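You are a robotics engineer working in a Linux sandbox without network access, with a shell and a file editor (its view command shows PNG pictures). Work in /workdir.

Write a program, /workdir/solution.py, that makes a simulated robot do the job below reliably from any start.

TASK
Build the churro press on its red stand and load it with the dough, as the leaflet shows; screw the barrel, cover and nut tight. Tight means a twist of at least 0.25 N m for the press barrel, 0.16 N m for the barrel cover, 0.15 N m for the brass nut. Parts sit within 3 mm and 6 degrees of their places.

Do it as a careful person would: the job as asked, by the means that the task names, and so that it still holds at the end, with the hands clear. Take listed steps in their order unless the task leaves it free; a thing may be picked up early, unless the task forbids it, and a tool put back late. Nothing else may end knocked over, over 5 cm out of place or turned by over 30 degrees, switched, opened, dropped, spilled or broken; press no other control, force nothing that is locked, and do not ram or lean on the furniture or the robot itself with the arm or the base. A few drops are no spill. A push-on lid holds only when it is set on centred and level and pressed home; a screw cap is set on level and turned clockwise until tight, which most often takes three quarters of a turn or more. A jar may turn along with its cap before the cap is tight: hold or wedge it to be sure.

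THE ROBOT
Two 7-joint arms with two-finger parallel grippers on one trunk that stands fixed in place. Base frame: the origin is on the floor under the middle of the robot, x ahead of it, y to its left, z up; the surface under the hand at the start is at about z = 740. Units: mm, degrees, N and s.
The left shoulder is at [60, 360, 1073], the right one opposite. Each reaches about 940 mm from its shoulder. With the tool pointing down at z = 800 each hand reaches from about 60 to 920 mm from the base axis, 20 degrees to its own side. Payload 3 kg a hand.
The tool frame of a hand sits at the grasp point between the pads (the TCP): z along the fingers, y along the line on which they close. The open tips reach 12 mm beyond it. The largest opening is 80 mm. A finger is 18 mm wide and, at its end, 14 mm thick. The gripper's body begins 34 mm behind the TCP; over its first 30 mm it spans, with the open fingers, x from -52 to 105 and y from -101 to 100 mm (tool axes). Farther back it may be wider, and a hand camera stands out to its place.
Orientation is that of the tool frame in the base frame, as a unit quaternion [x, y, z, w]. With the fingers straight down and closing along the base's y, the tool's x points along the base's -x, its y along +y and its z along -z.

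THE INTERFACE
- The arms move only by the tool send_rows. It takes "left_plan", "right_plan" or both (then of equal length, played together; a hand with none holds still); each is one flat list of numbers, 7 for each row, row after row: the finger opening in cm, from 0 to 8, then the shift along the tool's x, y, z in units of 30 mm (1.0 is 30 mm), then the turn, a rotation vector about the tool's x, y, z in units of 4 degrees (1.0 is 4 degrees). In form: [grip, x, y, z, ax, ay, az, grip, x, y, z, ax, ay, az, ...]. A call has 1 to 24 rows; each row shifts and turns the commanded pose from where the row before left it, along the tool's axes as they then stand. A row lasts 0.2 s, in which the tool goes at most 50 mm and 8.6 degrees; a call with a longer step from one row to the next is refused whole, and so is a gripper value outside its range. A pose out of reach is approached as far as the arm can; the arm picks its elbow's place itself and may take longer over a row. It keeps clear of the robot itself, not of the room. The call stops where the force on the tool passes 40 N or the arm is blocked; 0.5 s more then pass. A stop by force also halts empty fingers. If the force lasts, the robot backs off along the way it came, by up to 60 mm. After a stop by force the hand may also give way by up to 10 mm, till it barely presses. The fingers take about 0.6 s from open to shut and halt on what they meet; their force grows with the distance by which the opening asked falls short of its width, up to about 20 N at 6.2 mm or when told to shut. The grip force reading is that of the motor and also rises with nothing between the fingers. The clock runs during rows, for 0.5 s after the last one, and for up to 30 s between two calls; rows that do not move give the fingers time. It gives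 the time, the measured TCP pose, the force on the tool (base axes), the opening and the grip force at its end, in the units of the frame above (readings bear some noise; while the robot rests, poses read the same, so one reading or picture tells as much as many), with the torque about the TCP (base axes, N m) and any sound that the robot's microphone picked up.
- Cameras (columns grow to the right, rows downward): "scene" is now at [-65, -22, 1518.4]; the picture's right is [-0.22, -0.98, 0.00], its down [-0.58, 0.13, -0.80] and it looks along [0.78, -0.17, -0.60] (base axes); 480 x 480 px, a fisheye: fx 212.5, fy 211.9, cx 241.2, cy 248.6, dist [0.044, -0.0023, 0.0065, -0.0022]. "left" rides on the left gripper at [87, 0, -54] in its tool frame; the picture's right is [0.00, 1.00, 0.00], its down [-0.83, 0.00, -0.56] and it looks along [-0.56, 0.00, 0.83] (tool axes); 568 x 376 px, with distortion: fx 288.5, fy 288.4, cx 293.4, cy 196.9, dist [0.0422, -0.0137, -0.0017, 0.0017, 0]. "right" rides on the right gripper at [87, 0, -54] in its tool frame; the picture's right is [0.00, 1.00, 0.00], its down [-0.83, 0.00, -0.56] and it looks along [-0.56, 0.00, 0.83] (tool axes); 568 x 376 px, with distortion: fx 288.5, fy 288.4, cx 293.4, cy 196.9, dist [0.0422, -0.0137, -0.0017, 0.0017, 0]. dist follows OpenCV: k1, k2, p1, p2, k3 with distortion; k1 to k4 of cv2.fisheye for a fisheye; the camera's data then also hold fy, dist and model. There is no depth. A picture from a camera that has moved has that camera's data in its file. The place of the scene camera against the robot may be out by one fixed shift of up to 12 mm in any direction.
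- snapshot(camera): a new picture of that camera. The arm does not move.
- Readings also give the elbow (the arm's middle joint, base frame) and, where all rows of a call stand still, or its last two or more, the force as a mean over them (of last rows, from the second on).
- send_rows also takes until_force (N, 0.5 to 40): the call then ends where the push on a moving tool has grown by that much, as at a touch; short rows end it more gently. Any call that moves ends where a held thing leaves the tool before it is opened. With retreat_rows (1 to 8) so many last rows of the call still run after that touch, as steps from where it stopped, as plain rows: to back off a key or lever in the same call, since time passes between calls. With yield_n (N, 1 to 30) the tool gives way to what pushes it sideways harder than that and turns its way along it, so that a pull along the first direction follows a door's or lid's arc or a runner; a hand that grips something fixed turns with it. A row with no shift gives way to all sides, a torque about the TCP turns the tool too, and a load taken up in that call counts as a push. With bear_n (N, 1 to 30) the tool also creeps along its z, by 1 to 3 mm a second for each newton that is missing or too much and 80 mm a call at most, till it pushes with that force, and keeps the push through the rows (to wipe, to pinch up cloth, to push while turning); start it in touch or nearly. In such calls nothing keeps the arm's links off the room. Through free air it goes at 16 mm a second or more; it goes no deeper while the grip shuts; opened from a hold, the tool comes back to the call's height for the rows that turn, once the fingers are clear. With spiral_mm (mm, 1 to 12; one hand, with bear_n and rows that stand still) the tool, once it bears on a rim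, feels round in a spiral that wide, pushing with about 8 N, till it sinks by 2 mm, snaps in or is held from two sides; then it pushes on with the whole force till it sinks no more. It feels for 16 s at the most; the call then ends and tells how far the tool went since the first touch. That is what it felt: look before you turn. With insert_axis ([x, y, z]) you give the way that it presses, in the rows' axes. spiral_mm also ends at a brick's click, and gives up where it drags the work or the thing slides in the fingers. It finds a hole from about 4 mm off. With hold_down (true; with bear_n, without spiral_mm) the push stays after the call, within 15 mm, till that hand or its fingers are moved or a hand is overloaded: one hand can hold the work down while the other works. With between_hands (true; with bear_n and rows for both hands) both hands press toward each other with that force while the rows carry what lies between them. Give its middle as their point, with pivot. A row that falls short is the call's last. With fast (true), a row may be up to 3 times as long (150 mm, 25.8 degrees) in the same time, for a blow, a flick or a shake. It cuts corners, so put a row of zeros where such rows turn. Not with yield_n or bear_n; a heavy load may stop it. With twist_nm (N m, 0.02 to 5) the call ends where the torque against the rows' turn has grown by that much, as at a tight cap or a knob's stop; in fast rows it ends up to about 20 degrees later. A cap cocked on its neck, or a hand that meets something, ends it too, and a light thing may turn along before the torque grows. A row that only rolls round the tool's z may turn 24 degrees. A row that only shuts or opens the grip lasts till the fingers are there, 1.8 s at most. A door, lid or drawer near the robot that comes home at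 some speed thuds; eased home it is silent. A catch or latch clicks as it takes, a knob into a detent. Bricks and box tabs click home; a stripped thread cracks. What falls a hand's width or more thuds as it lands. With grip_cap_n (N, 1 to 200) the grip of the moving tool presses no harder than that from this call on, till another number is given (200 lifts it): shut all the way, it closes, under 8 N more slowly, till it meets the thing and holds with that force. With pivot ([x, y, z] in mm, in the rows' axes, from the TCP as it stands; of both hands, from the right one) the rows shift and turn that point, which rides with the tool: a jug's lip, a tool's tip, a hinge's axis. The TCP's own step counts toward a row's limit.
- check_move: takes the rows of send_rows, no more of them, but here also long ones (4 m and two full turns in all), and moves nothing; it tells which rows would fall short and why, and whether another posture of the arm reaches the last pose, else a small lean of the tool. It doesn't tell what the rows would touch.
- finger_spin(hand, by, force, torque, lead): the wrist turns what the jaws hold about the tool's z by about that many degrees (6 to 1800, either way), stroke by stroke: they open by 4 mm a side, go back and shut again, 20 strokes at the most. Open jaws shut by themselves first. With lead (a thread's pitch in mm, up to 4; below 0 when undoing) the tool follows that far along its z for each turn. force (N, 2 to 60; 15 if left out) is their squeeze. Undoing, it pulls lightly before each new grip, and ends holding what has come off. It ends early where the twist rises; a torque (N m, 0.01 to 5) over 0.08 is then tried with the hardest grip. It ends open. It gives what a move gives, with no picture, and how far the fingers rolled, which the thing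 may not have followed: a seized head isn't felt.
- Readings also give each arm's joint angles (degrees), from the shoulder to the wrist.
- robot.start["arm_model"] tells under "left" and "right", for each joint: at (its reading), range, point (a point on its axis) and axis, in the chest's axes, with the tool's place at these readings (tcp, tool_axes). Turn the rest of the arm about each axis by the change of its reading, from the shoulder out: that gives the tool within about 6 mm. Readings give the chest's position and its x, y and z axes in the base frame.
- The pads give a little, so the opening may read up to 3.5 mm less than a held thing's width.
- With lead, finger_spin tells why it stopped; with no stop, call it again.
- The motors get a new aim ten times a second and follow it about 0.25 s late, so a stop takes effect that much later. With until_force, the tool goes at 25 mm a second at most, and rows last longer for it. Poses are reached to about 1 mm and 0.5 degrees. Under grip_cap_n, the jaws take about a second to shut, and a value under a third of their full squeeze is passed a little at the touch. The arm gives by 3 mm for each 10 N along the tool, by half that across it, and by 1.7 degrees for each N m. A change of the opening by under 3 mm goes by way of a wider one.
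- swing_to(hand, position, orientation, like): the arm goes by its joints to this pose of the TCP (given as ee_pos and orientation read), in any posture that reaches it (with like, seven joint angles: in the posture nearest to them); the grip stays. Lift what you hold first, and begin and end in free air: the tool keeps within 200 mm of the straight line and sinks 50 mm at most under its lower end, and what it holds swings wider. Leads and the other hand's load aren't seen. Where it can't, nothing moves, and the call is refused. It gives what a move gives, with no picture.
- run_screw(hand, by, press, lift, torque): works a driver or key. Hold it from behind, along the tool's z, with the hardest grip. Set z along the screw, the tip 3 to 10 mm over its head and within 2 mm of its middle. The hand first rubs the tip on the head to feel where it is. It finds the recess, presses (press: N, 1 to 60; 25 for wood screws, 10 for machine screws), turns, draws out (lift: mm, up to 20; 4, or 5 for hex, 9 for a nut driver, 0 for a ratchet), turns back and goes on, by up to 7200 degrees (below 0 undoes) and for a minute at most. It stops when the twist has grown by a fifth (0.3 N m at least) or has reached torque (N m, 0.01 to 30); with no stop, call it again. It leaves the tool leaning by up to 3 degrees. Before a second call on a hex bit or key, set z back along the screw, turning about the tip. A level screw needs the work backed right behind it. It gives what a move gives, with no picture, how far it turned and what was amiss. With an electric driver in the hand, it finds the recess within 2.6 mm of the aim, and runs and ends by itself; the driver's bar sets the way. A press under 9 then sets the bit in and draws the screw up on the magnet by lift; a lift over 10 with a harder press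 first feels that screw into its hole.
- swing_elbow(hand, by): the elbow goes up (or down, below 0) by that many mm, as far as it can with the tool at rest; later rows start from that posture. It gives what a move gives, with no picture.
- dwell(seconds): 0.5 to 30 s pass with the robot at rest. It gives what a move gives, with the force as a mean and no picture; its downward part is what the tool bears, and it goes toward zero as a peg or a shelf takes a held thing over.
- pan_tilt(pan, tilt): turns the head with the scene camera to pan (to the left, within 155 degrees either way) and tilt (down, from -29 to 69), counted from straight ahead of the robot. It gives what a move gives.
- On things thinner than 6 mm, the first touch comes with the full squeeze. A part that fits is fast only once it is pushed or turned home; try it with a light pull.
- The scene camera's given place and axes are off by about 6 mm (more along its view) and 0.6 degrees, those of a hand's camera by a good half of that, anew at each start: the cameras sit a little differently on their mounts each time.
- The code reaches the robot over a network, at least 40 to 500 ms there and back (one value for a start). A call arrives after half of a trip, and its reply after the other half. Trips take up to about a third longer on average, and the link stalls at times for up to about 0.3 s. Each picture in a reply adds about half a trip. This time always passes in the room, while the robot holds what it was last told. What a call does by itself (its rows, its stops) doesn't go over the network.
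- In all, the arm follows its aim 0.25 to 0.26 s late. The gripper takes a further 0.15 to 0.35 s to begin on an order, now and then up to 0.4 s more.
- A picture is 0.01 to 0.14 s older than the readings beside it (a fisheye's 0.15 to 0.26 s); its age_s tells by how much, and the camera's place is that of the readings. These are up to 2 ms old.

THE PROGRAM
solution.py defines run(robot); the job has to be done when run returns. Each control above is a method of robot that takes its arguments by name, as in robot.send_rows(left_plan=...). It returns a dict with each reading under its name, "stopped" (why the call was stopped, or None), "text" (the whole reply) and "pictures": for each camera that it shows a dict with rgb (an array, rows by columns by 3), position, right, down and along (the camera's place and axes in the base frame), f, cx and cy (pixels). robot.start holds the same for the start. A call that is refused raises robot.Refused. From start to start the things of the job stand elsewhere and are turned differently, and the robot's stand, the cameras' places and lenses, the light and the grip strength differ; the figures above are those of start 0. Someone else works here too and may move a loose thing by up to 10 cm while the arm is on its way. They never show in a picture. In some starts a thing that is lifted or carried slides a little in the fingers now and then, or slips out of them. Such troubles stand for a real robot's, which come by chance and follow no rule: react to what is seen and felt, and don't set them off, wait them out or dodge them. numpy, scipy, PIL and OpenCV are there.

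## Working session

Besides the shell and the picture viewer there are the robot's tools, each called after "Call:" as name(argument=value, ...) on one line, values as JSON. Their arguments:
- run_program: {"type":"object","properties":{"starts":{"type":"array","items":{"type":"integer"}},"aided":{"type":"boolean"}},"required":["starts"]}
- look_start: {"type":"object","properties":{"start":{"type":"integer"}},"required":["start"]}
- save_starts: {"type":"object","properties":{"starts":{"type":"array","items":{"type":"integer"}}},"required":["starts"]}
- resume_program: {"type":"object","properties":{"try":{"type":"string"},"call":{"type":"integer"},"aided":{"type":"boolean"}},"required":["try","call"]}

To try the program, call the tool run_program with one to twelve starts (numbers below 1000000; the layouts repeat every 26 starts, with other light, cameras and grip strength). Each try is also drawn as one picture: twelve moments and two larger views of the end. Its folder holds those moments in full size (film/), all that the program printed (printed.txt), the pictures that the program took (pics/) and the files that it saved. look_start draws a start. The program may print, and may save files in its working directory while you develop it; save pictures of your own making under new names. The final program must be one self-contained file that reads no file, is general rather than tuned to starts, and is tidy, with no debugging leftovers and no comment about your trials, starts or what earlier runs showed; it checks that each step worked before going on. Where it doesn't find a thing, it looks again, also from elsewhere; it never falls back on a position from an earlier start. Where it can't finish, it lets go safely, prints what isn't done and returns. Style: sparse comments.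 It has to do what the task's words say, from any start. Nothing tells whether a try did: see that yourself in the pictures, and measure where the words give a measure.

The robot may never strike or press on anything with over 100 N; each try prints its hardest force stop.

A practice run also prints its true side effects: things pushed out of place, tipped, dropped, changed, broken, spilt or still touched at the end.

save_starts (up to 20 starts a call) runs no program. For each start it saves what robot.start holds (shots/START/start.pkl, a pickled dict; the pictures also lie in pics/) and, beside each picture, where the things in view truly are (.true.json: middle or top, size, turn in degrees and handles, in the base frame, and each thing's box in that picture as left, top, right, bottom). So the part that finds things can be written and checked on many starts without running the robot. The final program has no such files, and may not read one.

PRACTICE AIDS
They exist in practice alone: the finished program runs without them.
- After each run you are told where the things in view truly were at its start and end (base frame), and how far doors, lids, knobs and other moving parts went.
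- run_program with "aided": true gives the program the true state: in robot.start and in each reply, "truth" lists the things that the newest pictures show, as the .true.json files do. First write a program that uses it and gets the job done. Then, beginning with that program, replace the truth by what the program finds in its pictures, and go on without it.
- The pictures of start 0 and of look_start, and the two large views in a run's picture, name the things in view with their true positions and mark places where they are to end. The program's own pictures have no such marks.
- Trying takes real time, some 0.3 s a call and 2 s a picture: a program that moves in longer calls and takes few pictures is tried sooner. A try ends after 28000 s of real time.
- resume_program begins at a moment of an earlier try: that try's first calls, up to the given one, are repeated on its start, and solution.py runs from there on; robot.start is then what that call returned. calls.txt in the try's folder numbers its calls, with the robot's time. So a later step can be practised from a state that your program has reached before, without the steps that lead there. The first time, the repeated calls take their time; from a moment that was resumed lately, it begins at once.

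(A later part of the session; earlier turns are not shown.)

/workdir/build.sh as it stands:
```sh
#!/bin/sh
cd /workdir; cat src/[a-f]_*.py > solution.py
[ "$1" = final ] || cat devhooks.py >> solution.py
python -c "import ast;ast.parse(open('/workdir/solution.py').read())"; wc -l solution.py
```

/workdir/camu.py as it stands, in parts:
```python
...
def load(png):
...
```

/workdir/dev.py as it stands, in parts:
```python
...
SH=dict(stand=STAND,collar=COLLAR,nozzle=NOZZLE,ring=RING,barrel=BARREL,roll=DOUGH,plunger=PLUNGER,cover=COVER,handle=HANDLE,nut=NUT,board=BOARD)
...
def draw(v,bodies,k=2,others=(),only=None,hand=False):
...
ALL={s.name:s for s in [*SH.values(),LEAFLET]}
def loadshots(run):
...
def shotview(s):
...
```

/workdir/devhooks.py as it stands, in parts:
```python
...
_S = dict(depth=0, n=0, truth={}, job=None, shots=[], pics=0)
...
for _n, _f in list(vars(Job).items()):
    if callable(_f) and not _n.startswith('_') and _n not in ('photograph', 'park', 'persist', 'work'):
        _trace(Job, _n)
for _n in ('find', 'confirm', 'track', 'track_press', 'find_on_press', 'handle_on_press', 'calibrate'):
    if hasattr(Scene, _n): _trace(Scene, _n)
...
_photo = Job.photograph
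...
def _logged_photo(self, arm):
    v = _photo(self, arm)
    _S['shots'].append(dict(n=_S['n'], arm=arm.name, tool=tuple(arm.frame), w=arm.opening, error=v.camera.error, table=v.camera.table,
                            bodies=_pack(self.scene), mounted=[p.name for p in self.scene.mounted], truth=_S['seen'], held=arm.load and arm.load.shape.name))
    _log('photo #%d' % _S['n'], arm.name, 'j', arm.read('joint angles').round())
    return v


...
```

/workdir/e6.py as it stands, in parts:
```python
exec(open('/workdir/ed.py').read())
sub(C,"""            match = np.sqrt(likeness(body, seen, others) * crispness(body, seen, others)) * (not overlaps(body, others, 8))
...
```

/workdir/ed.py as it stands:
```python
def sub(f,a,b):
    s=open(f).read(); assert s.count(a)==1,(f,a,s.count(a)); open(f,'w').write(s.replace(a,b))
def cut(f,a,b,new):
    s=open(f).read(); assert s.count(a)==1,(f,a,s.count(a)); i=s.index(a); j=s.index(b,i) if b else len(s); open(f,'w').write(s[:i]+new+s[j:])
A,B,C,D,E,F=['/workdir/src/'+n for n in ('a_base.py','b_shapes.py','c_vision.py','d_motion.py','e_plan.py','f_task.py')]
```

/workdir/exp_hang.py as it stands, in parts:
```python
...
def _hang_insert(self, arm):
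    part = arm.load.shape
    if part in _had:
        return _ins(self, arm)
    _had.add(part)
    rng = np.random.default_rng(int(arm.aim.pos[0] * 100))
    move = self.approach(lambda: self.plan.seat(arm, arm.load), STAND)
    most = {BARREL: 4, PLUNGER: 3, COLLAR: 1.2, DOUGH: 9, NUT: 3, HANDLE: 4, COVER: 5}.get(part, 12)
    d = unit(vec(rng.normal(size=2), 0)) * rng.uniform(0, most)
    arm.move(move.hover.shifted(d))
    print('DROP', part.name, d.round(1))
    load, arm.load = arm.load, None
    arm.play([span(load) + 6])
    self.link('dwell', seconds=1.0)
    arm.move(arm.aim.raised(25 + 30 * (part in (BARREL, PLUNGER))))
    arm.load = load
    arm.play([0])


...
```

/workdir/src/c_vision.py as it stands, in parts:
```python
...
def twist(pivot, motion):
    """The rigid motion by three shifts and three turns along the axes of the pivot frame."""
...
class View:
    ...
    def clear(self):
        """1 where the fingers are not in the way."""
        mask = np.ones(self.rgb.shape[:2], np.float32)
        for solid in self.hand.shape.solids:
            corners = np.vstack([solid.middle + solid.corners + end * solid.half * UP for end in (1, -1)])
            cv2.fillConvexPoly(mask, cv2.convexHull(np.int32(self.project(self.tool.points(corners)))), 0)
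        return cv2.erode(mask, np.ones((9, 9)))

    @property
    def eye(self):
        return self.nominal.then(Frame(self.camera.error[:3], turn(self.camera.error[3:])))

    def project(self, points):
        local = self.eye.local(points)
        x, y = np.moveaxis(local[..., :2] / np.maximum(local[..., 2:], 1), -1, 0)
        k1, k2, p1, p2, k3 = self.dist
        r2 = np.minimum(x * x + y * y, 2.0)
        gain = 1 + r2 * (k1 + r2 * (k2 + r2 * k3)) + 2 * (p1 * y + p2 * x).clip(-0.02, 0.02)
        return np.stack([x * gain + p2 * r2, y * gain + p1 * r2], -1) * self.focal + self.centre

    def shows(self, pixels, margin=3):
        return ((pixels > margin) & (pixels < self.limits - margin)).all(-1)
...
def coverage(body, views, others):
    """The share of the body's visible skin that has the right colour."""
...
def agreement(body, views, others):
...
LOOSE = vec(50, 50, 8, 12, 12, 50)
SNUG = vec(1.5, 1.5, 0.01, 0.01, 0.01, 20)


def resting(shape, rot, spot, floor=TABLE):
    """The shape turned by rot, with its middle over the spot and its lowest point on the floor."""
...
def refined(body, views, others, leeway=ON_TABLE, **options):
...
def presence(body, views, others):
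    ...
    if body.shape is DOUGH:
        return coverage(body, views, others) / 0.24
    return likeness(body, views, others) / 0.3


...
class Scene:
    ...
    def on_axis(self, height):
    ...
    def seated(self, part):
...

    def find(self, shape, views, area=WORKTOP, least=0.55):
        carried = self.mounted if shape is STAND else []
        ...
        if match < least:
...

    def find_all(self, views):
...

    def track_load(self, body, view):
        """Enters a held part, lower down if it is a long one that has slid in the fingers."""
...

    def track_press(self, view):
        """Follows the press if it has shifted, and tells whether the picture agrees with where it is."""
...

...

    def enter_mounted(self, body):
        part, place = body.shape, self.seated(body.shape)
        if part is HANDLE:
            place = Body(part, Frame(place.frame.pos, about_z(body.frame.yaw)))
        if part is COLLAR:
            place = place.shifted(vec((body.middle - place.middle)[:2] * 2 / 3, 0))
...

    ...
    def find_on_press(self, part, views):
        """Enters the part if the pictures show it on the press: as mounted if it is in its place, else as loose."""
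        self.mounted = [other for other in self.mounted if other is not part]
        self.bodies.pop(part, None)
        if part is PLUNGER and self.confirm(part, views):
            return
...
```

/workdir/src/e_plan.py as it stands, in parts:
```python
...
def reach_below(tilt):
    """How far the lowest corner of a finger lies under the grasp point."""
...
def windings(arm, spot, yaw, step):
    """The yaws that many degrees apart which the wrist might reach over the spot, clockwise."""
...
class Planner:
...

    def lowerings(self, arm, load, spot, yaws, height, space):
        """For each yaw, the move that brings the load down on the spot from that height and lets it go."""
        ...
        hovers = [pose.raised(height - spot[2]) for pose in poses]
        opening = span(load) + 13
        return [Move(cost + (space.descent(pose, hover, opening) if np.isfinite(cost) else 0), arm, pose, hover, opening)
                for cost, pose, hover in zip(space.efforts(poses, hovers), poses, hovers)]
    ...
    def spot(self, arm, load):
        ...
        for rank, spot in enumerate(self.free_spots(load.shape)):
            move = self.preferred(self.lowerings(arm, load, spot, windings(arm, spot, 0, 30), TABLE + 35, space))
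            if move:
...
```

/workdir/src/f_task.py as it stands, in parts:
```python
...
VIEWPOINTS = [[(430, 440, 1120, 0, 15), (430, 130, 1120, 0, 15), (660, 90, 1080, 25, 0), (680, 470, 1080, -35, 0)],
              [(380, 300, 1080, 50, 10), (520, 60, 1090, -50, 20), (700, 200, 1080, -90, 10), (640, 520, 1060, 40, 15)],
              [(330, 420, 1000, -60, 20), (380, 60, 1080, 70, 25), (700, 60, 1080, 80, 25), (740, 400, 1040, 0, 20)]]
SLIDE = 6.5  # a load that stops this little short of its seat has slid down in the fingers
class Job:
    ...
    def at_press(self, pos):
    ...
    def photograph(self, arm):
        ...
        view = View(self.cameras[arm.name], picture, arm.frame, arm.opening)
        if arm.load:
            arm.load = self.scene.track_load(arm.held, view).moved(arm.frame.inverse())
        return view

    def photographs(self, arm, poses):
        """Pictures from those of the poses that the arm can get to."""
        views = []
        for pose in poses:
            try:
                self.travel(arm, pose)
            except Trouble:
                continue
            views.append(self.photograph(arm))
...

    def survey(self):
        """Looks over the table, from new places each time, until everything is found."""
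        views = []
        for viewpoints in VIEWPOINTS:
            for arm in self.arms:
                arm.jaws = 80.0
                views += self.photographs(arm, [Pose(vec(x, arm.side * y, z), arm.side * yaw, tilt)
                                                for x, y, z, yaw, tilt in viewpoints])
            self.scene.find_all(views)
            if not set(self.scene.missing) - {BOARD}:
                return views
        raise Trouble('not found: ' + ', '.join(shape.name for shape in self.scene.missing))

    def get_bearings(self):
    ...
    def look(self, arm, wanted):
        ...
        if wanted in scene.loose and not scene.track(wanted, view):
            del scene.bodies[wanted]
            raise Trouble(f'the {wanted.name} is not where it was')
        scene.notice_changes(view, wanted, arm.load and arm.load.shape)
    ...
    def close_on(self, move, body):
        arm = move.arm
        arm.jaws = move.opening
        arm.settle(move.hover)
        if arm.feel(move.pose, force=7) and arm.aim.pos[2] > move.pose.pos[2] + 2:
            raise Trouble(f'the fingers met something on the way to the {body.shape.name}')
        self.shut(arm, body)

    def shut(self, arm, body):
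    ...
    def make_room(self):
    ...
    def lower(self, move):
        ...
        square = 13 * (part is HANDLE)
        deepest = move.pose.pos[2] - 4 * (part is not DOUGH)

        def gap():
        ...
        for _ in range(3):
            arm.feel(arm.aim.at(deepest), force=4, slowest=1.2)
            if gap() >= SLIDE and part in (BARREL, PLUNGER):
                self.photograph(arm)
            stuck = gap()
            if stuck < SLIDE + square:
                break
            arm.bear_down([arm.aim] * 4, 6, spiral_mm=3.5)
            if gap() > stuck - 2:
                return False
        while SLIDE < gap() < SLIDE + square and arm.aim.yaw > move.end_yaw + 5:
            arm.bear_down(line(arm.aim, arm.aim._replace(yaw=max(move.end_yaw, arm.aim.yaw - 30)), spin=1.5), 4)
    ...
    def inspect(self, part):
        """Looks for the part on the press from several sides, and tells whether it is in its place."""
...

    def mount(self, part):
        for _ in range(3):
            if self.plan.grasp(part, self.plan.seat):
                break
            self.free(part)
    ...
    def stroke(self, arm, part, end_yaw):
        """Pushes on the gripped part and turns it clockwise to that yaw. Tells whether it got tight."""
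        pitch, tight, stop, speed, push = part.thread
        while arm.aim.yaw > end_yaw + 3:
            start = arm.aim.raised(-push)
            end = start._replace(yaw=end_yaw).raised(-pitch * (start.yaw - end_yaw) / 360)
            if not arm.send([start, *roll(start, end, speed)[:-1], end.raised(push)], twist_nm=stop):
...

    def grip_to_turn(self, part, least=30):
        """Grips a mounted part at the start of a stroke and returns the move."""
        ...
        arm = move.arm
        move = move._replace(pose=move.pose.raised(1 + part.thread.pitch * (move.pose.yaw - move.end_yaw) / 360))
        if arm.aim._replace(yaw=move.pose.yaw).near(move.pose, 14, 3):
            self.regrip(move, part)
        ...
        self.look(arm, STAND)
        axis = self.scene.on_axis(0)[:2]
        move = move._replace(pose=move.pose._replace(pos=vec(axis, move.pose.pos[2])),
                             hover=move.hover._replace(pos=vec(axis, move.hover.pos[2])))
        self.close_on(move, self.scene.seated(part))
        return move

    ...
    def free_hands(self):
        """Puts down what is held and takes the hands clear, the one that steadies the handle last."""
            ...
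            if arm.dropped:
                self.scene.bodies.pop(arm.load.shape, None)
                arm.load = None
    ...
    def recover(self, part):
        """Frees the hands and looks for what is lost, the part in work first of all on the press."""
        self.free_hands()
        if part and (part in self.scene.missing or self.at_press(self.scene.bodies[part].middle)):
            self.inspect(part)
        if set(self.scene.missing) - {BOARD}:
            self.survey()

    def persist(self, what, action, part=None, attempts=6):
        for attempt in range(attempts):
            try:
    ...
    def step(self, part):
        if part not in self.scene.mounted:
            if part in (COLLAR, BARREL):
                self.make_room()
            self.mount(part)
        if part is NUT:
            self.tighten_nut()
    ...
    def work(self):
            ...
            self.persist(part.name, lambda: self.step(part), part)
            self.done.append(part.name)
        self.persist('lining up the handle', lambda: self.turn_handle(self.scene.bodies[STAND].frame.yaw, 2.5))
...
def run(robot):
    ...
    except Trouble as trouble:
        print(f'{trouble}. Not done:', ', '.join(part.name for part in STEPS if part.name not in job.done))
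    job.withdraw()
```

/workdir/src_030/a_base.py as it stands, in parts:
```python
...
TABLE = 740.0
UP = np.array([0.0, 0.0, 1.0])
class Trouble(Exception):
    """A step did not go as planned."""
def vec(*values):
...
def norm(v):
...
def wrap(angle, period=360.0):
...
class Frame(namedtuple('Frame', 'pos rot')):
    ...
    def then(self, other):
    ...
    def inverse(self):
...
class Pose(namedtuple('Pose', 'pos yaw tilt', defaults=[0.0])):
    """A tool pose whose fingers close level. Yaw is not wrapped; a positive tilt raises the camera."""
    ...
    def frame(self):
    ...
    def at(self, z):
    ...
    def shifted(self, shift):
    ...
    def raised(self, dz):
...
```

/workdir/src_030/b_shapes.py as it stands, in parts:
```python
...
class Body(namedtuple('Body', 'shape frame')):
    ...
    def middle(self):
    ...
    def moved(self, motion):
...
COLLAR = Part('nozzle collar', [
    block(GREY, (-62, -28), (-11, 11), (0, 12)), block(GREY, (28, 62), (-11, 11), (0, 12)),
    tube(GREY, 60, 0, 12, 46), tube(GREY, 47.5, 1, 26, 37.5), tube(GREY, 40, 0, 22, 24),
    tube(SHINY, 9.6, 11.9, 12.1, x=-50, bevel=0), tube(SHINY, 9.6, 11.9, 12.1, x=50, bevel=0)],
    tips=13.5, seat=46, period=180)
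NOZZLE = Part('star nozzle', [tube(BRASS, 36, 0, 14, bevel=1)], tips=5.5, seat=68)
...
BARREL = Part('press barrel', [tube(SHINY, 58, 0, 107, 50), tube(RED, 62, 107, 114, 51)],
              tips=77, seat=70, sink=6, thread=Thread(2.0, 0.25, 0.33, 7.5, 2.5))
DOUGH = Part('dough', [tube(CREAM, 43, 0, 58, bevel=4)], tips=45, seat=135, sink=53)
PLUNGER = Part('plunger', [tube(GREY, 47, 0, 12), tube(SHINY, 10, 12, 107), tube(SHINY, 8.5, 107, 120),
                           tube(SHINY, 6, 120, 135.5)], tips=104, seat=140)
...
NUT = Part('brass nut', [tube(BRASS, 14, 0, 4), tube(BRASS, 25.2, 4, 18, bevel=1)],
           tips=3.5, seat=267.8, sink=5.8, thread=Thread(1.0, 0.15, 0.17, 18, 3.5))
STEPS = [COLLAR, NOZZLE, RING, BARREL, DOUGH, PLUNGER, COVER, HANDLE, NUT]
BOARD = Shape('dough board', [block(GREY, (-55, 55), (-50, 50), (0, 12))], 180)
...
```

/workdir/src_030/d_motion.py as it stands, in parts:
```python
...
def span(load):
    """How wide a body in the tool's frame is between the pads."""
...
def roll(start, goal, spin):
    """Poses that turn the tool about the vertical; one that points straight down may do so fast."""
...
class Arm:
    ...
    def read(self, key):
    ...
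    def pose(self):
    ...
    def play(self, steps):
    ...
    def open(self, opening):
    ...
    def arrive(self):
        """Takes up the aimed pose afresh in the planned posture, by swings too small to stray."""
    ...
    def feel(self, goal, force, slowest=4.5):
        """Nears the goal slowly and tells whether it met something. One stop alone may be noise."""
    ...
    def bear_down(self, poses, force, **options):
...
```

```bash
cd /workdir && grep -E "^(collar|handle|cover)" held.txt | sed -E 's/ +/ /g; s/_start/s/; s/\[ /[/g; s/\.\]/]/g; s/\. / /g; s/ \([0-9.]+s\)//; s/belief //; s/\| lean [0-9]+ //; s/s1 [0-9.]+ //' | cut -c1-150 | awk '/^collar/ || $6>0.15'; n=$(grep -n "step nozzle collar" runs/031_start8/log.txt | head -1 | cut -d: -f1); python lg.py 031_start8 $((n+60)) $((n+175)) q 190 | grep -E "^#|^!|TRUTH" | sed -n 8,40p
```

```text
collar 024s12#58 s0 1.11 gain 0.05 | true d[-0 -0 -0] t0 | fit d[0 0 0] lean 1 dyaw 0 true dyaw -0
collar 024s15#87 s0 0.95 gain 0.07 | true d[1 -1 0] t0 | fit d[-0 -1 1] lean 1 dyaw -0 true dyaw -1
collar 024s2#85 s0 0.95 gain 0.03 | true d[-1 -0 0] t0 | fit d[0 0 -1] lean 1 dyaw 0 true dyaw -0
collar 024s20#127 s0 0.96 gain 0.02 | true d[1 -0 0] t0 | fit d[-1 -0 -0] lean 1 dyaw -0 true dyaw -0
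collar 029s11#50 s0 0.93 gain 0.06 | true d[0 -0 0] t0 | fit d[0 -0 1] lean 1 dyaw -0 true dyaw -0
collar 029s11#68 s0 1.04 gain 0.06 | true d[1 0 -0] t0 | fit d[-0 -0 -1] lean 0 dyaw -0 true dyaw -0
collar 029s16#54 s0 1.11 gain -0.06 | true d[-0 -1 0] t0 | fit d[0 -0 -0] lean 1 dyaw 0 true dyaw -0
collar 029s5#56 s0 1.16 gain -0.10 | true d[-0 -0 0] t1 | fit d[-1 0 -0] lean 1 dyaw -1 true dyaw 0
collar 029s6#99 s0 1.07 gain -0.02 | true d[0 0 0] t0 | fit d[-1 -0 -1] lean 1 dyaw 0 true dyaw 0
collar 030s11#50 s0 0.97 gain 0.05 | true d[1 -0 -1] t0 | fit d[0 -0 -0] lean 0 dyaw -0 true dyaw -0
collar 030s11#67 s0 1.12 gain -0.05 | true d[0 0 0] t0 | fit d[-0 -0 -0] lean 0 dyaw -0 true dyaw -0
collar 030s16#56 s0 1.05 gain -0.00 | true d[-1 0 0] t0 | fit d[-0 -0 0] lean 1 dyaw 0 true dyaw 0
collar 030s16#59 s0 1.07 gain -0.02 | true d[-0 -0 -0] t0 | fit d[-0 -0 0] lean 1 dyaw 0 true dyaw 0
collar 030s5#59 s0 1.12 gain -0.01 | true d[-1 -0 -0] t0 | fit d[-1 0 0] lean 1 dyaw -1 true dyaw -0
collar 030s6#43 s0 0.61 gain 0.25 | true d[-0 -1 0] t0 | fit d[-2 -0 0] lean 1 dyaw 1 true dyaw -0
collar 031s10#106 s0 1.08 gain 0.00 | true d[1 -0 -0] t0 | fit d[0 0 -0] lean 1 dyaw -0 true dyaw -0
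collar 031s14#55 s0 1.10 gain -0.01 | true d[-1 0 -0] t0 | fit d[-1 0 0] lean 1 dyaw 0 true dyaw 0
collar 031s18#100 s0 1.04 gain 0.04 | true d[0 -0 0] t0 | fit d[1 -0 0] lean 0 dyaw 0 true dyaw 0
collar 031s19#58 s0 1.09 gain -0.21 | true d[0 -1 -0] t0 | fit d[1 0 -0] lean 2 dyaw -2 true dyaw 0
collar 031s21#60 s0 0.87 gain 0.10 | true d[-1 0 -0] t0 | fit d[-1 0 1] lean 1 dyaw 0 true dyaw 1
collar 031s22#55 s0 1.06 gain -0.04 | true d[-0 0 0] t0 | fit d[-0 0 -0] lean 1 dyaw 1 true dyaw -0
collar 031s23#45 s0 1.13 gain -0.23 | true d[2 1 -0] t0 | fit d[-1 0 -4] lean 15 dyaw 2 true dyaw -0
collar 031s25#56 s0 0.57 gain 0.44 | true d[-0 -0 -0] t0 | fit d[-2 -0 0] lean 1 dyaw 0 true dyaw -0
collar 031s3#55 s0 1.18 gain 0.03 | true d[0 -0 -0] t0 | fit d[1 -0 0] lean 0 dyaw 0 true dyaw 0
collar 031s4#57 s0 1.13 gain -0.19 | true d[0 0 0] t0 | fit d[-3 0 -4] lean 17 dyaw 0 true dyaw 0
collar 031s5#59 s0 1.18 gain -0.08 | true d[-1 -1 -0] t0 | fit d[-1 0 -0] lean 1 dyaw -0 true dyaw 0
collar 031s8#100 s0 0.43 gain 0.78 | true d[0 -0 7] t8 | fit d[-0 0 7] lean 8 dyaw 3 true dyaw 4
collar 031s8#111 s0 0.40 gain 0.50 | true d[0 -0 7] t18 | fit d[-0 1 7] lean 17 dyaw -1 true dyaw -3
collar 031s8#160 s0 0.56 gain 0.50 | true d[3 0 -1] t3 | fit d[2 1 -2] lean 2 dyaw -4 true dyaw -4
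collar 031s8#171 s0 0.40 gain 0.38 | true d[2 0 0] t22 | fit d[-4 -0 1] lean 11 dyaw 4 true dyaw -1
collar 031s8#57 s0 0.97 gain 0.13 | true d[1 1 1] t0 | fit d[-0 -0 2] lean 1 dyaw 5 true dyaw 4
cover 024s2#209 s0 1.31 gain 0.22 | true d[-0 -1 -0] t0 | fit d[-1 1 2] lean 8 dyaw 2 true dyaw -0
cover 024s20#290 s0 1.25 gain 0.18 | true d[-0 0 -1] t0 | fit d[-1 -2 2] lean 9 dyaw -4 true dyaw -0
cover 030s16#467 s0 1.21 gain 0.22 | true d[0 0 -0] t0 | fit d[-3 -0 4] lean 11 dyaw -0 true dyaw -0
cover 030s6#300 s0 1.18 gain 0.20 | true d[1 -1 1] t0 | fit d[-1 1 1] lean 7 dyaw 3 true dyaw 0
cover 031s21#196 s0 0.95 gain 0.23 | true d[0 0 0] t0 | fit d[-2 1 1] lean 4 dyaw 2 true dyaw 0
cover 031s22#215 s0 1.21 gain 0.27 | true d[0 -1 -0] t0 | fit d[-1 -1 1] lean 8 dyaw -3 true dyaw 0
cover 031s4#240 s0 1.22 gain 0.23 | true d[-0 -0 0] t0 | fit d[-0 -0 2] lean 7 dyaw -1 true dyaw -0
handle 024s2#254 s0 0.86 gain 0.51 | true d[1 0 3] t0 | fit d[-0 0 2] lean 0 dyaw -0 true dyaw 0
handle 024s20#335 s0 0.82 gain 0.45 | true d[1 -0 0] t0 | fit d[0 -0 -1] lean 1 dyaw 1 true dyaw -0
handle 031s23#269 s0 1.03 gain 0.48 | true d[0 0 -0] t0 | fit d[-1 -0 -1] lean 1 dyaw -0 true dyaw -0
! step the nozzle collar does not show in its place
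#81 t171.0 l24 ([721.8 1.1 877.7] y46.5 t0.1) F[0.2 -0.3 0.3] M-0.02 w79.3
#82 t172.7 l5 ([722.2 1.5 876.4] y71.6 t0.1) F[-0.2 0.3 0.2] M-0.01 w79.3
#83 t174.1 swing l ([721.6 0.3 877.3] y71.4 t-0.2) F[-0.1 -0.2 -0.2] M0.00 w79.3 j [33. 50. -6. 71. 6. 59. 98.]
#84 t175.2 swing l ([721.5 1.1 876.8] y71.4 t-0.1) F[0.2 -0.4 -0.4] M0.02 w79.3 j [26. 50. 4. 72. -4. 59. 102.]
#86 t179.3 l16 ([721.5 0.7 876.6] y-28.5 t-0.1) F[0.3 -0.3 0.9] M0.02 w79.3
#87 t180.6 swing l ([721.9 1.3 877.] y-28.5 t-0.0) F[0. -0.1 -0.1] M0.00 w79.3 j [25. 50. 5. 72. -4. 58. 2.]
#89 t184.7 l16 ([721.2 1.2 876.7] y-128.6 t-0.1) F[1. -0.4 -0.5] M-0.03 w79.3
#90 t186.0 swing l ([721.9 1. 876.7] y-128.6 t0.1) F[1. 1.2 0.1] M0.02 w79.3 j [24. 50. 6. 72. -6. 59. -97.]
TRUTH collar T[731. -3. 799.] y-114 t3; plunger T[869. -191. 808.] y12 t0; 
#93 t193.3 swing l ([730.7 -3.5 846.5] y-129.1 t0.0) F[0. 0.3 -0.2] M0.01 w71.6 j [24. 55. 6. 67. -6. 58. -98.]
TRUTH collar T[731. -3. 799.] y-114 t3; plunger T[869. -191. 808.] y12 t0; 
#96 t197.0 l8 ([731.3 -4.1 811.6] y-129.1 t0.0) F[0.6 0.8 -0.6] M0.00 w71.6 until_force=7
#98 t200.6 l5 ([730.8 -4.6 846.3] y-129.1 t0.1) F[0.7 0. -1.1] M0.00 w47.1
#99 t202.5 l6 ([721.5 0.4 849.5] y-139.9 t0.3) F[-0.2 0.1 -0.7] M-0.03 w47.1
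TRUTH collar T[722. 1. 830.] y-121 t8; plunger T[869. -191. 808.] y12 t0; 
#102 t204.9 l16 ([721.2 0.4 835.9] y-140.1 t0.3) F[1.1 -0.2 0.6] M-0.12 w47.1 until_force=4 STOP3 touch; the commanded pose now li
#103 t206.0 l16 ([721.2 0.4 835.9] y-140.1 t0.3) F[0.5 -0.2 0.9] M-0.08 w47.1 until_force=4 STOP2 touch; the commanded pose now li
#104 t212.8 l4 ([721.9 2.1 818.2] y-140.4 t0.6) F[-0.1 0.6 0.1] M-0.04 w46.8 bear_n=6 spiral_mm=3.5 the left tool went since the first touch: [1.1, 1.6, -17.6] STOP4 it sank and bears again,
#105 t214.2 l9 ([721.9 2.1 818.2] y-140.4 t0.7) F[0.2 0.9 0.8] M0.00 w46.8 until_force=4 STOP4 touch; the commanded pose now li
#106 t215.5 l9 ([721.9 2.1 818.2] y-140.4 t0.7) F[0.3 -0.6 -0.4] M-0.02 w46.8 until_force=4 STOP3 touch; the commanded pose now li
#107 t219.7 l4 ([721. 2.2 818.1] y-140.5 t1.0) F[2.1 -0.5 -1.] M0.09 w46.8 bear_n=6 spiral_mm=3.5 the left tool went since the first touch: [-1.3, 0.1, 0.0] STOP4 it sank and bears again, or
#108 t221.4 l5 ([720.9 3.1 841.6] y-140.5 t0.9) F[0.2 1.2 -20.1] M-0.01 w46.3
#110 t223.2 swing l ([720.8 -0.4 844.8] y-140.1 t0.3) F[-1.7 -3.2 -14.4] M-0.06 w46.3 j [24. 53. 7. 72. -8. 56. -108.]
TRUTH stand T[723. 5. 773.] y55 t1; collar T[721. 0. 825.] y-128 t18; plunger T[869. -191. 808.] y12 t0; 
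#114 t226.7 l16 ([727.3 3.1 836.6] y-140.4 t0.2) F[-0.7 -1.2 -0.4] M0.02 w46.3 until_force=4 STOP4 touch; the commanded pose now li
#115 t227.9 l16 ([726.5 3. 833.1] y-140.3 t0.7) F[-0.3 -0.1 -0.8] M-0.01 w46.3 until_force=4 STOP3 touch; the commanded pose now li
#116 t229.0 l15 ([726.5 2.8 832.8] y-140.2 t0.5) F[1.1 -1.2 -1.8] M0.07 w46.3 until_force=4 STOP3 touch; the commanded pose now li
#117 t235.2 l4 ([727.7 1.2 831.3] y-142.4 t-0.2) F[-0.3 -0.4 1.4] M-0.06 w46.3 bear_n=6 spiral_mm=3.5 the left tool went since the first touch: [1.5, -1.6, -0.9] STOP4 it sank and bears agai
#118 t236.6 l4 ([728. 2.4 839.6] y-142.4 t-0.2) F[0.4 1. -19.6] M-0.04 w46.3
! insert the nozzle collar does not go into its place
! mount the nozzle collar does not go into its place
! step the nozzle collar does not go into its place
```

```bash
cd /workdir && n=$(grep -n "step nozzle collar" runs/031_start8/log.txt | head -1 | cut -d: -f1); python lg.py 031_start8 $n $((n+80)) q 330 | grep -E "^#|^!|TRUTH|^<" | sed -n 4,40p
```

```text
#52 t109.3 l8 ([579.6 238.5 766.3] y47.2 t-0.0) F[0.7 0.5 -0.2] M-0.01 w72.0 until_force=7
#54 t112.9 l5 ([580. 239.6 800.6] y47.2 t-0.0) F[0.4 -0.3 -1.5] M-0.01 w47.4
< take left
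#55 t116.3 l13 ([721.6 -0.8 850.8] y10.6 t-0.3) F[0.5 0.3 -1.1] M0.01 w47.1
#56 t117.3 swing l ([721.9 0.6 848.8] y10.6 t-0.2) F[-0.5 -0.4 -1.8] M0.02 w47.1 j [25. 52. 5. 72. -5. 56. 41.]
TRUTH collar T[721. 1. 834.] y-120 t0; plunger T[869. -191. 808.] y12 t0; 
< approach Move(-0.1 left ([721.4 1. 812.3] y10.3 t-0.0) o60 None)
#59 t119.9 l16 ([721.8 0.6 832.3] y10.6 t-0.3) F[-1. 0.2 -0.6] M-0.02 w47.1 until_force=4 STOP4 touch; the commanded pose now li
#60 t121.0 l14 ([721.7 0.7 832.3] y10.6 t-0.3) F[0. 0.6 -0.3] M0.03 w47.1 until_force=4 STOP3 touch; the commanded pose now li
#61 t128.8 l4 ([726.8 1. 825.5] y9.8 t1.5) F[1. 0. 0.9] M0.04 w47.1 bear_n=6 spiral_mm=3.5 the left tool went since the first touch: [5.0, 0.4, -6.8] STOP4 it sank and bears again, or is held from two sides; the commanded pose is now th
#62 t130.1 l12 ([727.8 0.4 824.9] y9.4 t1.4) F[1.6 1. 0.2] M0.01 w47.1 until_force=4 STOP3 touch; the commanded pose now li
#63 t131.1 l12 ([727.8 0.4 825.] y9.3 t1.2) F[0.7 -0.5 -2.5] M-0.03 w47.1 until_force=4 STOP2 touch; the commanded pose now li
#64 t139.5 l4 ([730.8 -2.8 814.3] y12.8 t1.6) F[-0.1 -1. 0.3] M0.01 w46.6 bear_n=6 spiral_mm=3.5 the left tool went since the first touch: [2.5, -2.8, -10.7] STOP4 it sank and bears again, or is held from two sides; the commanded pose is now th
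#65 t140.9 l6 ([730.7 -2.4 814.3] y12.7 t1.6) F[-0.8 -1.1 -0.9] M0.04 w46.6 until_force=4 STOP4 touch; the commanded pose now li
#66 t142.3 l6 ([730.7 -2.5 814.3] y12.7 t1.6) F[-0.2 0.9 0.2] M0.00 w46.6 until_force=4 STOP3 touch; the commanded pose now li
< lower True
#68 t144.9 l5 ([731.1 -2. 861.1] y12.9 t1.5) F[0.6 0.6 -0.2] M-0.01 w60.5
< confirm False
#70 t147.9 l10 ([721.9 1.2 877.5] y71.6 t0.3) F[0.2 0.3 0.5] M0.01 w79.3
#71 t149.1 swing l ([721.7 1. 876.9] y71.4 t-0.3) F[0.7 -0.7 0.1] M-0.02 w79.3 j [26. 50. 4. 72. -4. 58. 102.]
#73 t153.2 l16 ([721.7 0.7 876.6] y-28.4 t-0.2) F[-0.7 -0.5 -0.1] M0.01 w79.3
#74 t154.4 swing l ([722. 0.8 877.2] y-28.4 t-0.1) F[0.3 -0.1 -0.2] M0.04 w79.3 j [25. 50. 6. 72. -5. 58. 2.]
#76 t158.5 l16 ([722. 1.4 876.4] y-128.5 t-0.2) F[0.3 0.1 1.3] M-0.02 w79.3
#77 t159.8 swing l ([721.8 1.2 877.1] y-128.4 t-0.1) F[0.1 0.1 0.] M-0.01 w79.3 j [24. 50. 6. 72. -6. 59. -97.]
< inspect False
TRUTH collar T[731. -3. 799.] y-114 t3; plunger T[869. -191. 808.] y12 t0; 
! check the nozzle collar does not show in its place
TRUTH collar T[731. -3. 799.] y-114 t3; plunger T[869. -191. 808.] y12 t0; 
! insert the nozzle collar does not show in its place
! mount the nozzle collar does not show in its place
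! step the nozzle collar does not show in its place
< at_press True
```

```bash
cd /workdir && export OMP_NUM_THREADS=1 OPENBLAS_NUM_THREADS=1 && cp -r src src_031 && python - <<'E'
exec(open('/workdir/ed.py').read())
sub(C,"SNUG = vec(1.5, 1.5, 0.01, 0.01, 0.01, 20)\n","SNUG = vec(1.5, 1.5, 0.01, 0.01, 0.01, 20)\nHELD_FAST = vec(1, 0.5, 1, 0.01, 0.01, 0.01)\nBETWEEN_PADS = vec(3, 0.3, 5, 0.5, 8, 8)\n")
cut(C,"    def track_load(self, body, view):","    def track_press(",'''    def shifted_load(self, body, view):
        """A held part as the picture shows it, if it has slid or turned between the pads."""
        others = self.others(body.shape)

        def score(trial):
            return agreement(trial, [view], others)

        usual = score(refined(body, [view], others, HELD_FAST, rough=(4,), fine=(3, 2), pivot=view.tool))
        trials = [body.shifted(-UP * slid).moved(twist(view.tool, vec(0, 0, 0, 0, swung, 0)))
                  for slid in range(0, 25, 4) for swung in (0, -10, 10, -20, 20)] if usual < 1.2 else []
        best = max((refined(trial, [view], others, BETWEEN_PADS, rough=(9, 6, 4), fine=(3, 2), pivot=view.tool)
                    for trial in [body, *sorted(trials, key=score)[-4:]]), key=score)
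        change, gain = best.frame.then(body.frame.inverse()), score(best) - usual
        slid = norm(best.middle - body.middle) > 5 or change.lean > 10
        turned = body.shape is COLLAR and abs(change.yaw) > 2.2
        return best if slid and gain > 0.3 or turned and gain > 0.08 else None

''')
E
cat > t_held2.py <<'E'
from dev import *
from multiprocessing import Pool
def one(run):
    out=[]
    try: S=loadshots(run)
    except Exception: return out
    rng=np.random.default_rng(1)
    for n,s in S.items():
        if not s.get('held') or 'file' not in s: continue
        sh=ALL[s['held']]; t=[t for t in s['truth'] if SH.get(t['name'].split()[-1]) is sh]
        if not t or sh.size<20: continue
        t=t[0]; v,sc=shotview(s); b=sc.bodies[sh]
        t0=time.time(); f=sc.shifted_load(b,v); dt=time.time()-t0
        off=norm(np.array(t['centre'])-b.middle); tl=min(abs(t['tilt']-b.frame.lean),abs(180-t['tilt']-b.frame.lean)); dy=abs(wrap(t['yaw']-b.frame.yaw,180))*bool(sh.period)
        real=off>4 or tl>6 or dy>2.5
        out.append((sh.name,'real' if real else 'calm',f is not None,f'{run}#{n}',round(float(norm(np.array(t['centre'])-(f or b).middle)),1),dt))
        if real: continue
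        kinds={'swing':lambda:b.moved(twist(v.tool,vec(0,0,0,0,rng.choice([-20,20]),0))),'slide':lambda:b.shifted(UP*(12 if sh in (BARREL,PLUNGER,DOUGH) else 7))}
        if sh is COLLAR: kinds['yaw']=lambda:b.moved(twist(Frame(b.middle,np.eye(3)),vec(0,0,0,0,0,rng.choice([-3.5,3.5]))))
        for k,g in kinds.items():
            f=sc.shifted_load(g(),v)
            out.append((sh.name,k,f is not None,f'{run}#{n}',round(float(norm(b.middle-f.middle)+abs(f.frame.lean-b.frame.lean)/2),1) if f else 0,0))
    return out
if __name__=='__main__':
    with Pool(2) as p: R=sum(p.map(one,sys.argv[1:],1),[])
    for key in sorted({r[:2] for r in R}):
        rows=[r for r in R if r[:2]==key]; hit=[r for r in rows if r[2]]
        print(key,len(hit),'/',len(rows),'err',np.percentile([r[4] for r in hit],[50,90,100]).round(1) if hit else '', 't %.1f'%np.mean([r[5] for r in rows]), [r[3] for r in rows if r[2]==(key[1]=='calm')][:4])
E
time python t_held2.py $(ls runs | grep -E "^0(29|30|31)") 024_start12 024_start2 024_start20 024_start15
```

```text
('barrel cover', 'calm') 0 / 15 err  t 0.3 []
('barrel cover', 'slide') 14 / 15 err [5.  7.  9.8] t 0.0 ['031_start3#184']
('barrel cover', 'swing') 15 / 15 err [ 5.4  8.  10.1] t 0.0 []
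('dough', 'calm') 0 / 25 err  t 0.6 []
('dough', 'real') 0 / 2 err  t 0.8 ['030_start16#362', '024_start15#121']
('dough', 'slide') 25 / 25 err [2.4 3.6 4.9] t 0.0 []
('dough', 'swing') 24 / 25 err [2.2 4.7 6.4] t 0.0 ['030_start16#299']
('handle', 'calm') 0 / 18 err  t 0.3 []
('handle', 'slide') 18 / 18 err [1.  1.7 2.1] t 0.0 []
('handle', 'swing') 18 / 18 err [1.2 2.2 4.4] t 0.0 []
('nozzle collar', 'calm') 0 / 26 err  t 1.7 []
('nozzle collar', 'real') 5 / 5 err [1.1 4.3 6.1] t 1.9 []
('nozzle collar', 'slide') 26 / 26 err [ 1.   2.8 13.1] t 0.0 []
('nozzle collar', 'swing') 24 / 26 err [1.  2.  2.8] t 0.0 ['031_start23#45', '031_start4#57']
('nozzle collar', 'yaw') 23 / 26 err [ 1.1  2.8 13.8] t 0.0 ['030_start6#43', '031_start18#100', '031_start23#45']
('plunger', 'calm') 0 / 24 err  t 0.2 []
('plunger', 'slide') 17 / 24 err [1.5 2.6 3.1] t 0.0 ['030_start5#259', '030_start6#241', '031_start10#312', '031_start21#177']
('plunger', 'swing') 24 / 24 err [1.8 2.7 3.9] t 0.0 []
('press barrel', 'calm') 1 / 21 err [8.1 8.1 8.1] t 0.6 ['031_start18#155']
('press barrel', 'real') 10 / 10 err [1.1 1.4 1.5] t 0.9 []
('press barrel', 'slide') 21 / 21 err [ 1.6  3.4 13.1] t 0.0 []
('press barrel', 'swing') 21 / 21 err [ 1.5  2.7 12.9] t 0.0 []
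('sealing ring', 'calm') 0 / 25 err  t 0.4 []
('sealing ring', 'slide') 19 / 25 err [2.2 3.  3.7] t 0.0 ['030_start11#189', '030_start6#108', '030_start6#135', '031_start14#89']
('sealing ring', 'swing') 25 / 25 err [2.3 4.6 6.4] t 0.0 []
real	4m32.737s
user	8m30.439s
sys	0m0.625s
```

```bash
cd /workdir && export OMP_NUM_THREADS=1 OPENBLAS_NUM_THREADS=1 && python - <<'E'
exec(open('/workdir/ed.py').read())
sub(C," for swung in (0, -10, 10, -20, 20)] if usual < 1.2 else []"," for swung in (0, -10, 10, -20, 20)]")
E
grep "031_start18#155" held.txt; python - <<'E'
from dev import *
S=loadshots('031_start18'); s=S[155]; v,sc=shotview(s); b=sc.bodies[BARREL]; f=sc.shifted_load(b,v); o=sc.others(BARREL)
u=refined(b, [v], o, HELD_FAST, rough=(4,), fine=(3, 2), pivot=v.tool)
print((f.middle-b.middle)@v.tool.rot,f.frame.lean,agreement(f,[v],o),agreement(u,[v],o),agreement(b,[v],o),(u.middle-b.middle)@v.tool.rot)
cv2.imwrite('view.png',np.hstack([draw(v,[b],k=1.3),draw(v,[f],k=1.3)]))
E
```

```text
barrel  031_start18#155 s0 0.70 s1 0.82 gain 0.12 | true d[0. 0. 0.] t0 | belief lean 0 | fit d[ 5. -1.  6.] lean 10 dyaw 6 true dyaw 0 (0.8s)
[ 5.44 -1.31  5.97] 10.100911996000713 0.8187257273804741 0.48486212276290264 0.399418284922337 [-0.3   0.3   0.02]
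```

View /workdir/view.png

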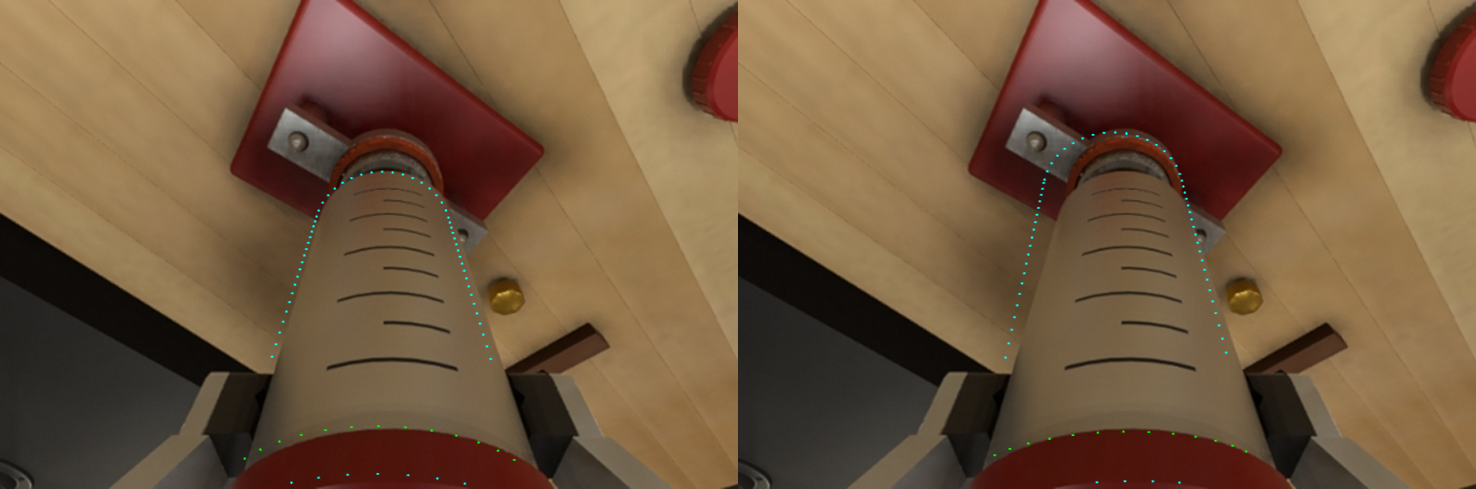

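```bash
cd /workdir && export OMP_NUM_THREADS=1 OPENBLAS_NUM_THREADS=1 && python - <<'E'
exec(open('/workdir/ed.py').read())
sub(C,"HELD_FAST = vec(1, 0.5, 1, 0.01, 0.01, 0.01)","HELD_FAST = vec(1.5, 0.5, 1.5, 0.01, 0.01, 0.01)")
sub(C,"        usual = score(refined(body, [view], others, HELD_FAST, rough=(4,), fine=(3, 2), pivot=view.tool))\n",
"        usual = max(score(refined(body.shifted(UP * rise), [view], others, HELD_FAST, rough=(), fine=(4, 2), pivot=view.tool))\n                    for rise in (-1.5, 0, 1.5))\n")
# thread height
sub(C,'''    def enter_mounted(self, body):
        part, place = body.shape, self.seated(body.shape)
''','''    def enter_mounted(self, body):
        part, place = body.shape, self.seated(body.shape)
        if part.thread:
            place = place.shifted(UP * np.clip(body.middle[2] - place.middle[2], 0, part.sink))
''')
sub(C,'''        self.mounted = [other for other in self.mounted if other is not part]
        self.bodies.pop(part, None)
        if part is PLUNGER''','''        self.forget(part)
        if part is PLUNGER''')
sub(C,'''    def find(self, shape, views,''','''    def forget(self, part):
        self.mounted = [other for other in self.mounted if other is not part]
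        self.bodies.pop(part, None)

    def find(self, shape, views,''')
sub(C,'''    @property
    def loose(self):''','''    @property
    def lost(self):
        return [shape for shape in self.missing if shape is not BOARD]

    @property
    def loose(self):''')
sub(C,"coverage(body, views, others) / 0.24","coverage(body, views, others) / 0.16")
# wider opening on the table
sub(E,"def lowerings(self, arm, load, spot, yaws, height, space):","def lowerings(self, arm, load, spot, yaws, height, space, spare=13):")
sub(E,"opening = span(load) + 13\n","opening = min(80, span(load) + spare)\n")
sub(E,"windings(arm, spot, 0, 30), TABLE + 35, space))","windings(arm, spot, 0, 30), TABLE + 35, space, 22))")
# task
sub(F,'''        if arm.load:
            arm.load = self.scene.track_load(arm.held, view).moved(arm.frame.inverse())
        return view
''','''        if arm.load:
            self.watch_load(arm, view)
        return view

    def watch_load(self, arm, view):
        part = arm.load.shape
        shifted = part not in (NOZZLE, NUT) and self.scene.shifted_load(arm.held, view)
        self.scene.bodies[part] = shifted or arm.held
        if shifted:
            arm.load = shifted.moved(arm.frame.inverse())
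            raise Trouble(f'the {part.name} has shifted in the fingers')
''')
sub(F,'''    def survey(self):
        """Looks over the table, from new places each time, until everything is found."""
        views = []
        for viewpoints in VIEWPOINTS:
            for arm in self.arms:
                arm.jaws = 80.0
                views += self.photographs(arm, [Pose(vec(x, arm.side * y, z), arm.side * yaw, tilt)
                                                for x, y, z, yaw, tilt in viewpoints])
            self.scene.find_all(views)
            if not set(self.scene.missing) - {BOARD}:
                return views
        raise Trouble('not found: ' + ', '.join(shape.name for shape in self.scene.missing))
''','''    def scan(self, viewpoints, views):
        for arm in self.arms:
            arm.jaws = 80.0
            views += self.photographs(arm, [Pose(vec(x, arm.side * y, z), arm.side * yaw, tilt)
                                            for x, y, z, yaw, tilt in viewpoints])
        self.scene.find_all(views)

    def survey(self):
        """Looks over the table, from new places each time, until everything is found."""
        views = []
        for viewpoints in VIEWPOINTS:
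            self.scan(viewpoints, views)
            if not self.scene.lost:
                return views
        raise Trouble('not found: ' + ', '.join(shape.name for shape in self.scene.lost))
''')
sub(F,"            del scene.bodies[wanted]\n","            scene.forget(wanted)\n")
sub(F,"self.scene.bodies.pop(arm.load.shape, None)","self.scene.forget(arm.load.shape)")
sub(F,"deepest = move.pose.pos[2] - 4 * (part is not DOUGH)","deepest = move.pose.pos[2] - {DOUGH: 0, PLUNGER: 12}.get(part, 4)")
sub(F,'''            arm.feel(arm.aim.at(deepest), force=4, slowest=1.2)
            if gap() >= SLIDE and part in (BARREL, PLUNGER):
                self.photograph(arm)
            stuck = gap()
            if stuck < SLIDE + square:
                break
            arm.bear_down([arm.aim] * 4, 6, spiral_mm=3.5)
            if gap() > stuck - 2:
                return False
''','''            if not arm.feel(arm.aim.at(deepest), force=4, slowest=1.2) and part is PLUNGER:
                self.scene.forget(DOUGH)
                raise Trouble('the plunger meets no dough in the barrel')
            stuck = gap()
            if stuck < SLIDE + square:
                break
            self.photograph(arm)
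            arm.bear_down([arm.aim] * 4, 6, spiral_mm=3.5)
            if gap() > stuck - 2 or norm(arm.aim.pos[:2] - move.pose.pos[:2]) > 6:
                return False
''')
sub(F,'''        pitch, tight, stop, speed, push = part.thread
        while arm.aim.yaw > end_yaw + 3:
''','''        pitch, tight, stop, speed, push = part.thread
        self.scene.enter_mounted(self.scene.bodies[part].shifted(-UP * pitch * (arm.aim.yaw - end_yaw) / 360))
        while arm.aim.yaw > end_yaw + 3:
''')
sub(F,'''    def grip_to_turn(self, part, least=30):''','''    def turning_pose(self, move, part):
        """Where to grip a part for a stroke: as high as it stands on its thread, and clear of what lies under it."""
        lead = part.thread.pitch * (move.pose.yaw - move.end_yaw) / 360
        underside = max(self.scene.bodies[part].frame.pos[2], TABLE + part.seat - part.sink + lead)
        return move.pose._replace(pos=vec(self.scene.on_axis(0)[:2], underside + part.tips + reach_below(move.pose.tilt) + 1))

    def grip_to_turn(self, part, least=30):''')
sub(F,'''        move = move._replace(pose=move.pose.raised(1 + part.thread.pitch * (move.pose.yaw - move.end_yaw) / 360))
''','')
sub(F,'''        axis = self.scene.on_axis(0)[:2]
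        move = move._replace(pose=move.pose._replace(pos=vec(axis, move.pose.pos[2])),
                             hover=move.hover._replace(pos=vec(axis, move.hover.pos[2])))
        self.close_on(move, self.scene.seated(part))
''','''        pose = self.turning_pose(move, part)
        self.close_on(move._replace(pose=pose, hover=pose.at(move.hover.pos[2])), self.scene.bodies[part])
''')
sub(F,'''        arm = move.arm
        centred = move.pose._replace(yaw=arm.aim.yaw)
        arm.play([move.opening, centred, *roll(centred, move.pose, 22)])
        arm.arrive()
        self.shut(arm, self.scene.seated(part))
''','''        arm, pose = move.arm, self.turning_pose(move, part)
        centred = pose._replace(yaw=arm.aim.yaw)
        arm.play([move.opening, centred, *roll(centred, pose, 22)])
        arm.arrive()
        self.shut(arm, self.scene.bodies[part])
''')
sub(F,'''        self.free_hands()
        if part and (part in self.scene.missing or self.at_press(self.scene.bodies[part].middle)):
            self.inspect(part)
        if set(self.scene.missing) - {BOARD}:
            self.survey()
''','''        self.free_hands()
        if part is DOUGH and part in self.scene.lost:
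            self.scan(VIEWPOINTS[0], [])
        if part and (part in self.scene.lost or self.at_press(self.scene.bodies[part].middle)):
            self.inspect(part)
        if self.scene.lost:
            self.survey()
''')
sub(F,'"""Frees the hands and looks for what is lost, the part in work first of all on the press."""','"""Frees the hands and looks for what is lost. The part in work is first sought on the press,\n        except for the dough, which hardly shows inside the barrel."""')
sub(F,"part=None, attempts=6","part=None, attempts=8")
sub(F,'''        if part not in self.scene.mounted:
            if part in (COLLAR, BARREL):
                self.make_room()
            self.mount(part)
''','''        for due in STEPS[:STEPS.index(part) + 1]:
            if due not in self.scene.mounted:
                self.mount(due)
''')
sub(F,'''    def mount(self, part):
''','''    def mount(self, part):
        if part in (COLLAR, BARREL):
            self.make_room()
''')
sub(F,"part.name for part in STEPS if part.name not in job.done))","part.name for part in STEPS\n                                                 if part not in job.done or part not in job.scene.mounted))")
sub(F,"self.done.append(part.name)","self.done.append(part)")
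sub('devhooks.py',"('photograph', 'park', 'persist', 'work')","('photograph', 'park', 'persist', 'work', 'at_press', 'turning_pose', 'watch_load')")
sub('devhooks.py',"'handle_on_press', 'calibrate'):","'handle_on_press', 'calibrate', 'shifted_load'):")
sub('devhooks.py','''    v = _photo(self, arm)
    _S['shots']''','''    load, arm.load = arm.load, None
    try: v = _photo(self, arm)
    finally: arm.load = load
    if load: self.scene.bodies[load.shape] = arm.held
    _S['shots']''')
sub('devhooks.py','''arm.read('joint angles').round())
    return v''','''arm.read('joint angles').round())
    if load: self.watch_load(arm, v)
    return v''')
E
./build.sh; time python t_held2.py $(ls runs | grep -E "^0(29|30|31)") 024_start12 024_start2 024_start20 024_start15
```

```text
2102 solution.py
('barrel cover', 'calm') 0 / 15 err  t 2.1 []
('barrel cover', 'slide') 14 / 15 err [5.  7.  9.8] t 0.0 ['031_start10#329']
('barrel cover', 'swing') 15 / 15 err [ 5.4  8.  10.1] t 0.0 []
('dough', 'calm') 0 / 25 err  t 1.1 []
('dough', 'real') 0 / 2 err  t 1.0 ['030_start16#362', '024_start15#121']
('dough', 'slide') 25 / 25 err [2.4 3.6 4.9] t 0.0 []
('dough', 'swing') 24 / 25 err [2.2 4.7 6.4] t 0.0 ['030_start16#299']
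('handle', 'calm') 0 / 18 err  t 1.1 []
('handle', 'slide') 18 / 18 err [1.  1.7 2.1] t 0.0 []
('handle', 'swing') 18 / 18 err [1.2 2.2 4.4] t 0.0 []
('nozzle collar', 'calm') 0 / 26 err  t 2.0 []
('nozzle collar', 'real') 5 / 5 err [1.1 4.3 6.1] t 2.1 []
('nozzle collar', 'slide') 26 / 26 err [ 1.   2.8 13.1] t 0.0 []
('nozzle collar', 'swing') 23 / 26 err [1.  2.  2.8] t 0.0 ['029_start11#50', '031_start23#45', '031_start4#57']
('nozzle collar', 'yaw') 23 / 26 err [ 1.1  2.8 13.8] t 0.0 ['030_start6#43', '031_start18#100', '031_start23#45']
('plunger', 'calm') 0 / 24 err  t 1.3 []
('plunger', 'slide') 17 / 24 err [1.5 2.6 3.1] t 0.0 ['030_start5#259', '030_start6#241', '031_start10#312', '031_start21#177']
('plunger', 'swing') 24 / 24 err [1.8 2.7 3.9] t 0.0 []
('press barrel', 'calm') 0 / 21 err  t 1.4 []
('press barrel', 'real') 10 / 10 err [1.1 1.4 1.5] t 1.1 []
('press barrel', 'slide') 21 / 21 err [ 1.6  3.4 13.1] t 0.0 []
('press barrel', 'swing') 20 / 21 err [ 1.5  2.4 12.9] t 0.0 ['031_start14#194']
('sealing ring', 'calm') 0 / 25 err  t 1.6 []
('sealing ring', 'slide') 19 / 25 err [2.2 2.7 3.2] t 0.0 ['030_start11#189', '030_start16#217', '030_start6#108', '031_start14#89']
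('sealing ring', 'swing') 25 / 25 err [2.3 4.6 6.4] t 0.0 []
real	6m19.546s
user	11m50.834s
sys	0m0.814s
```

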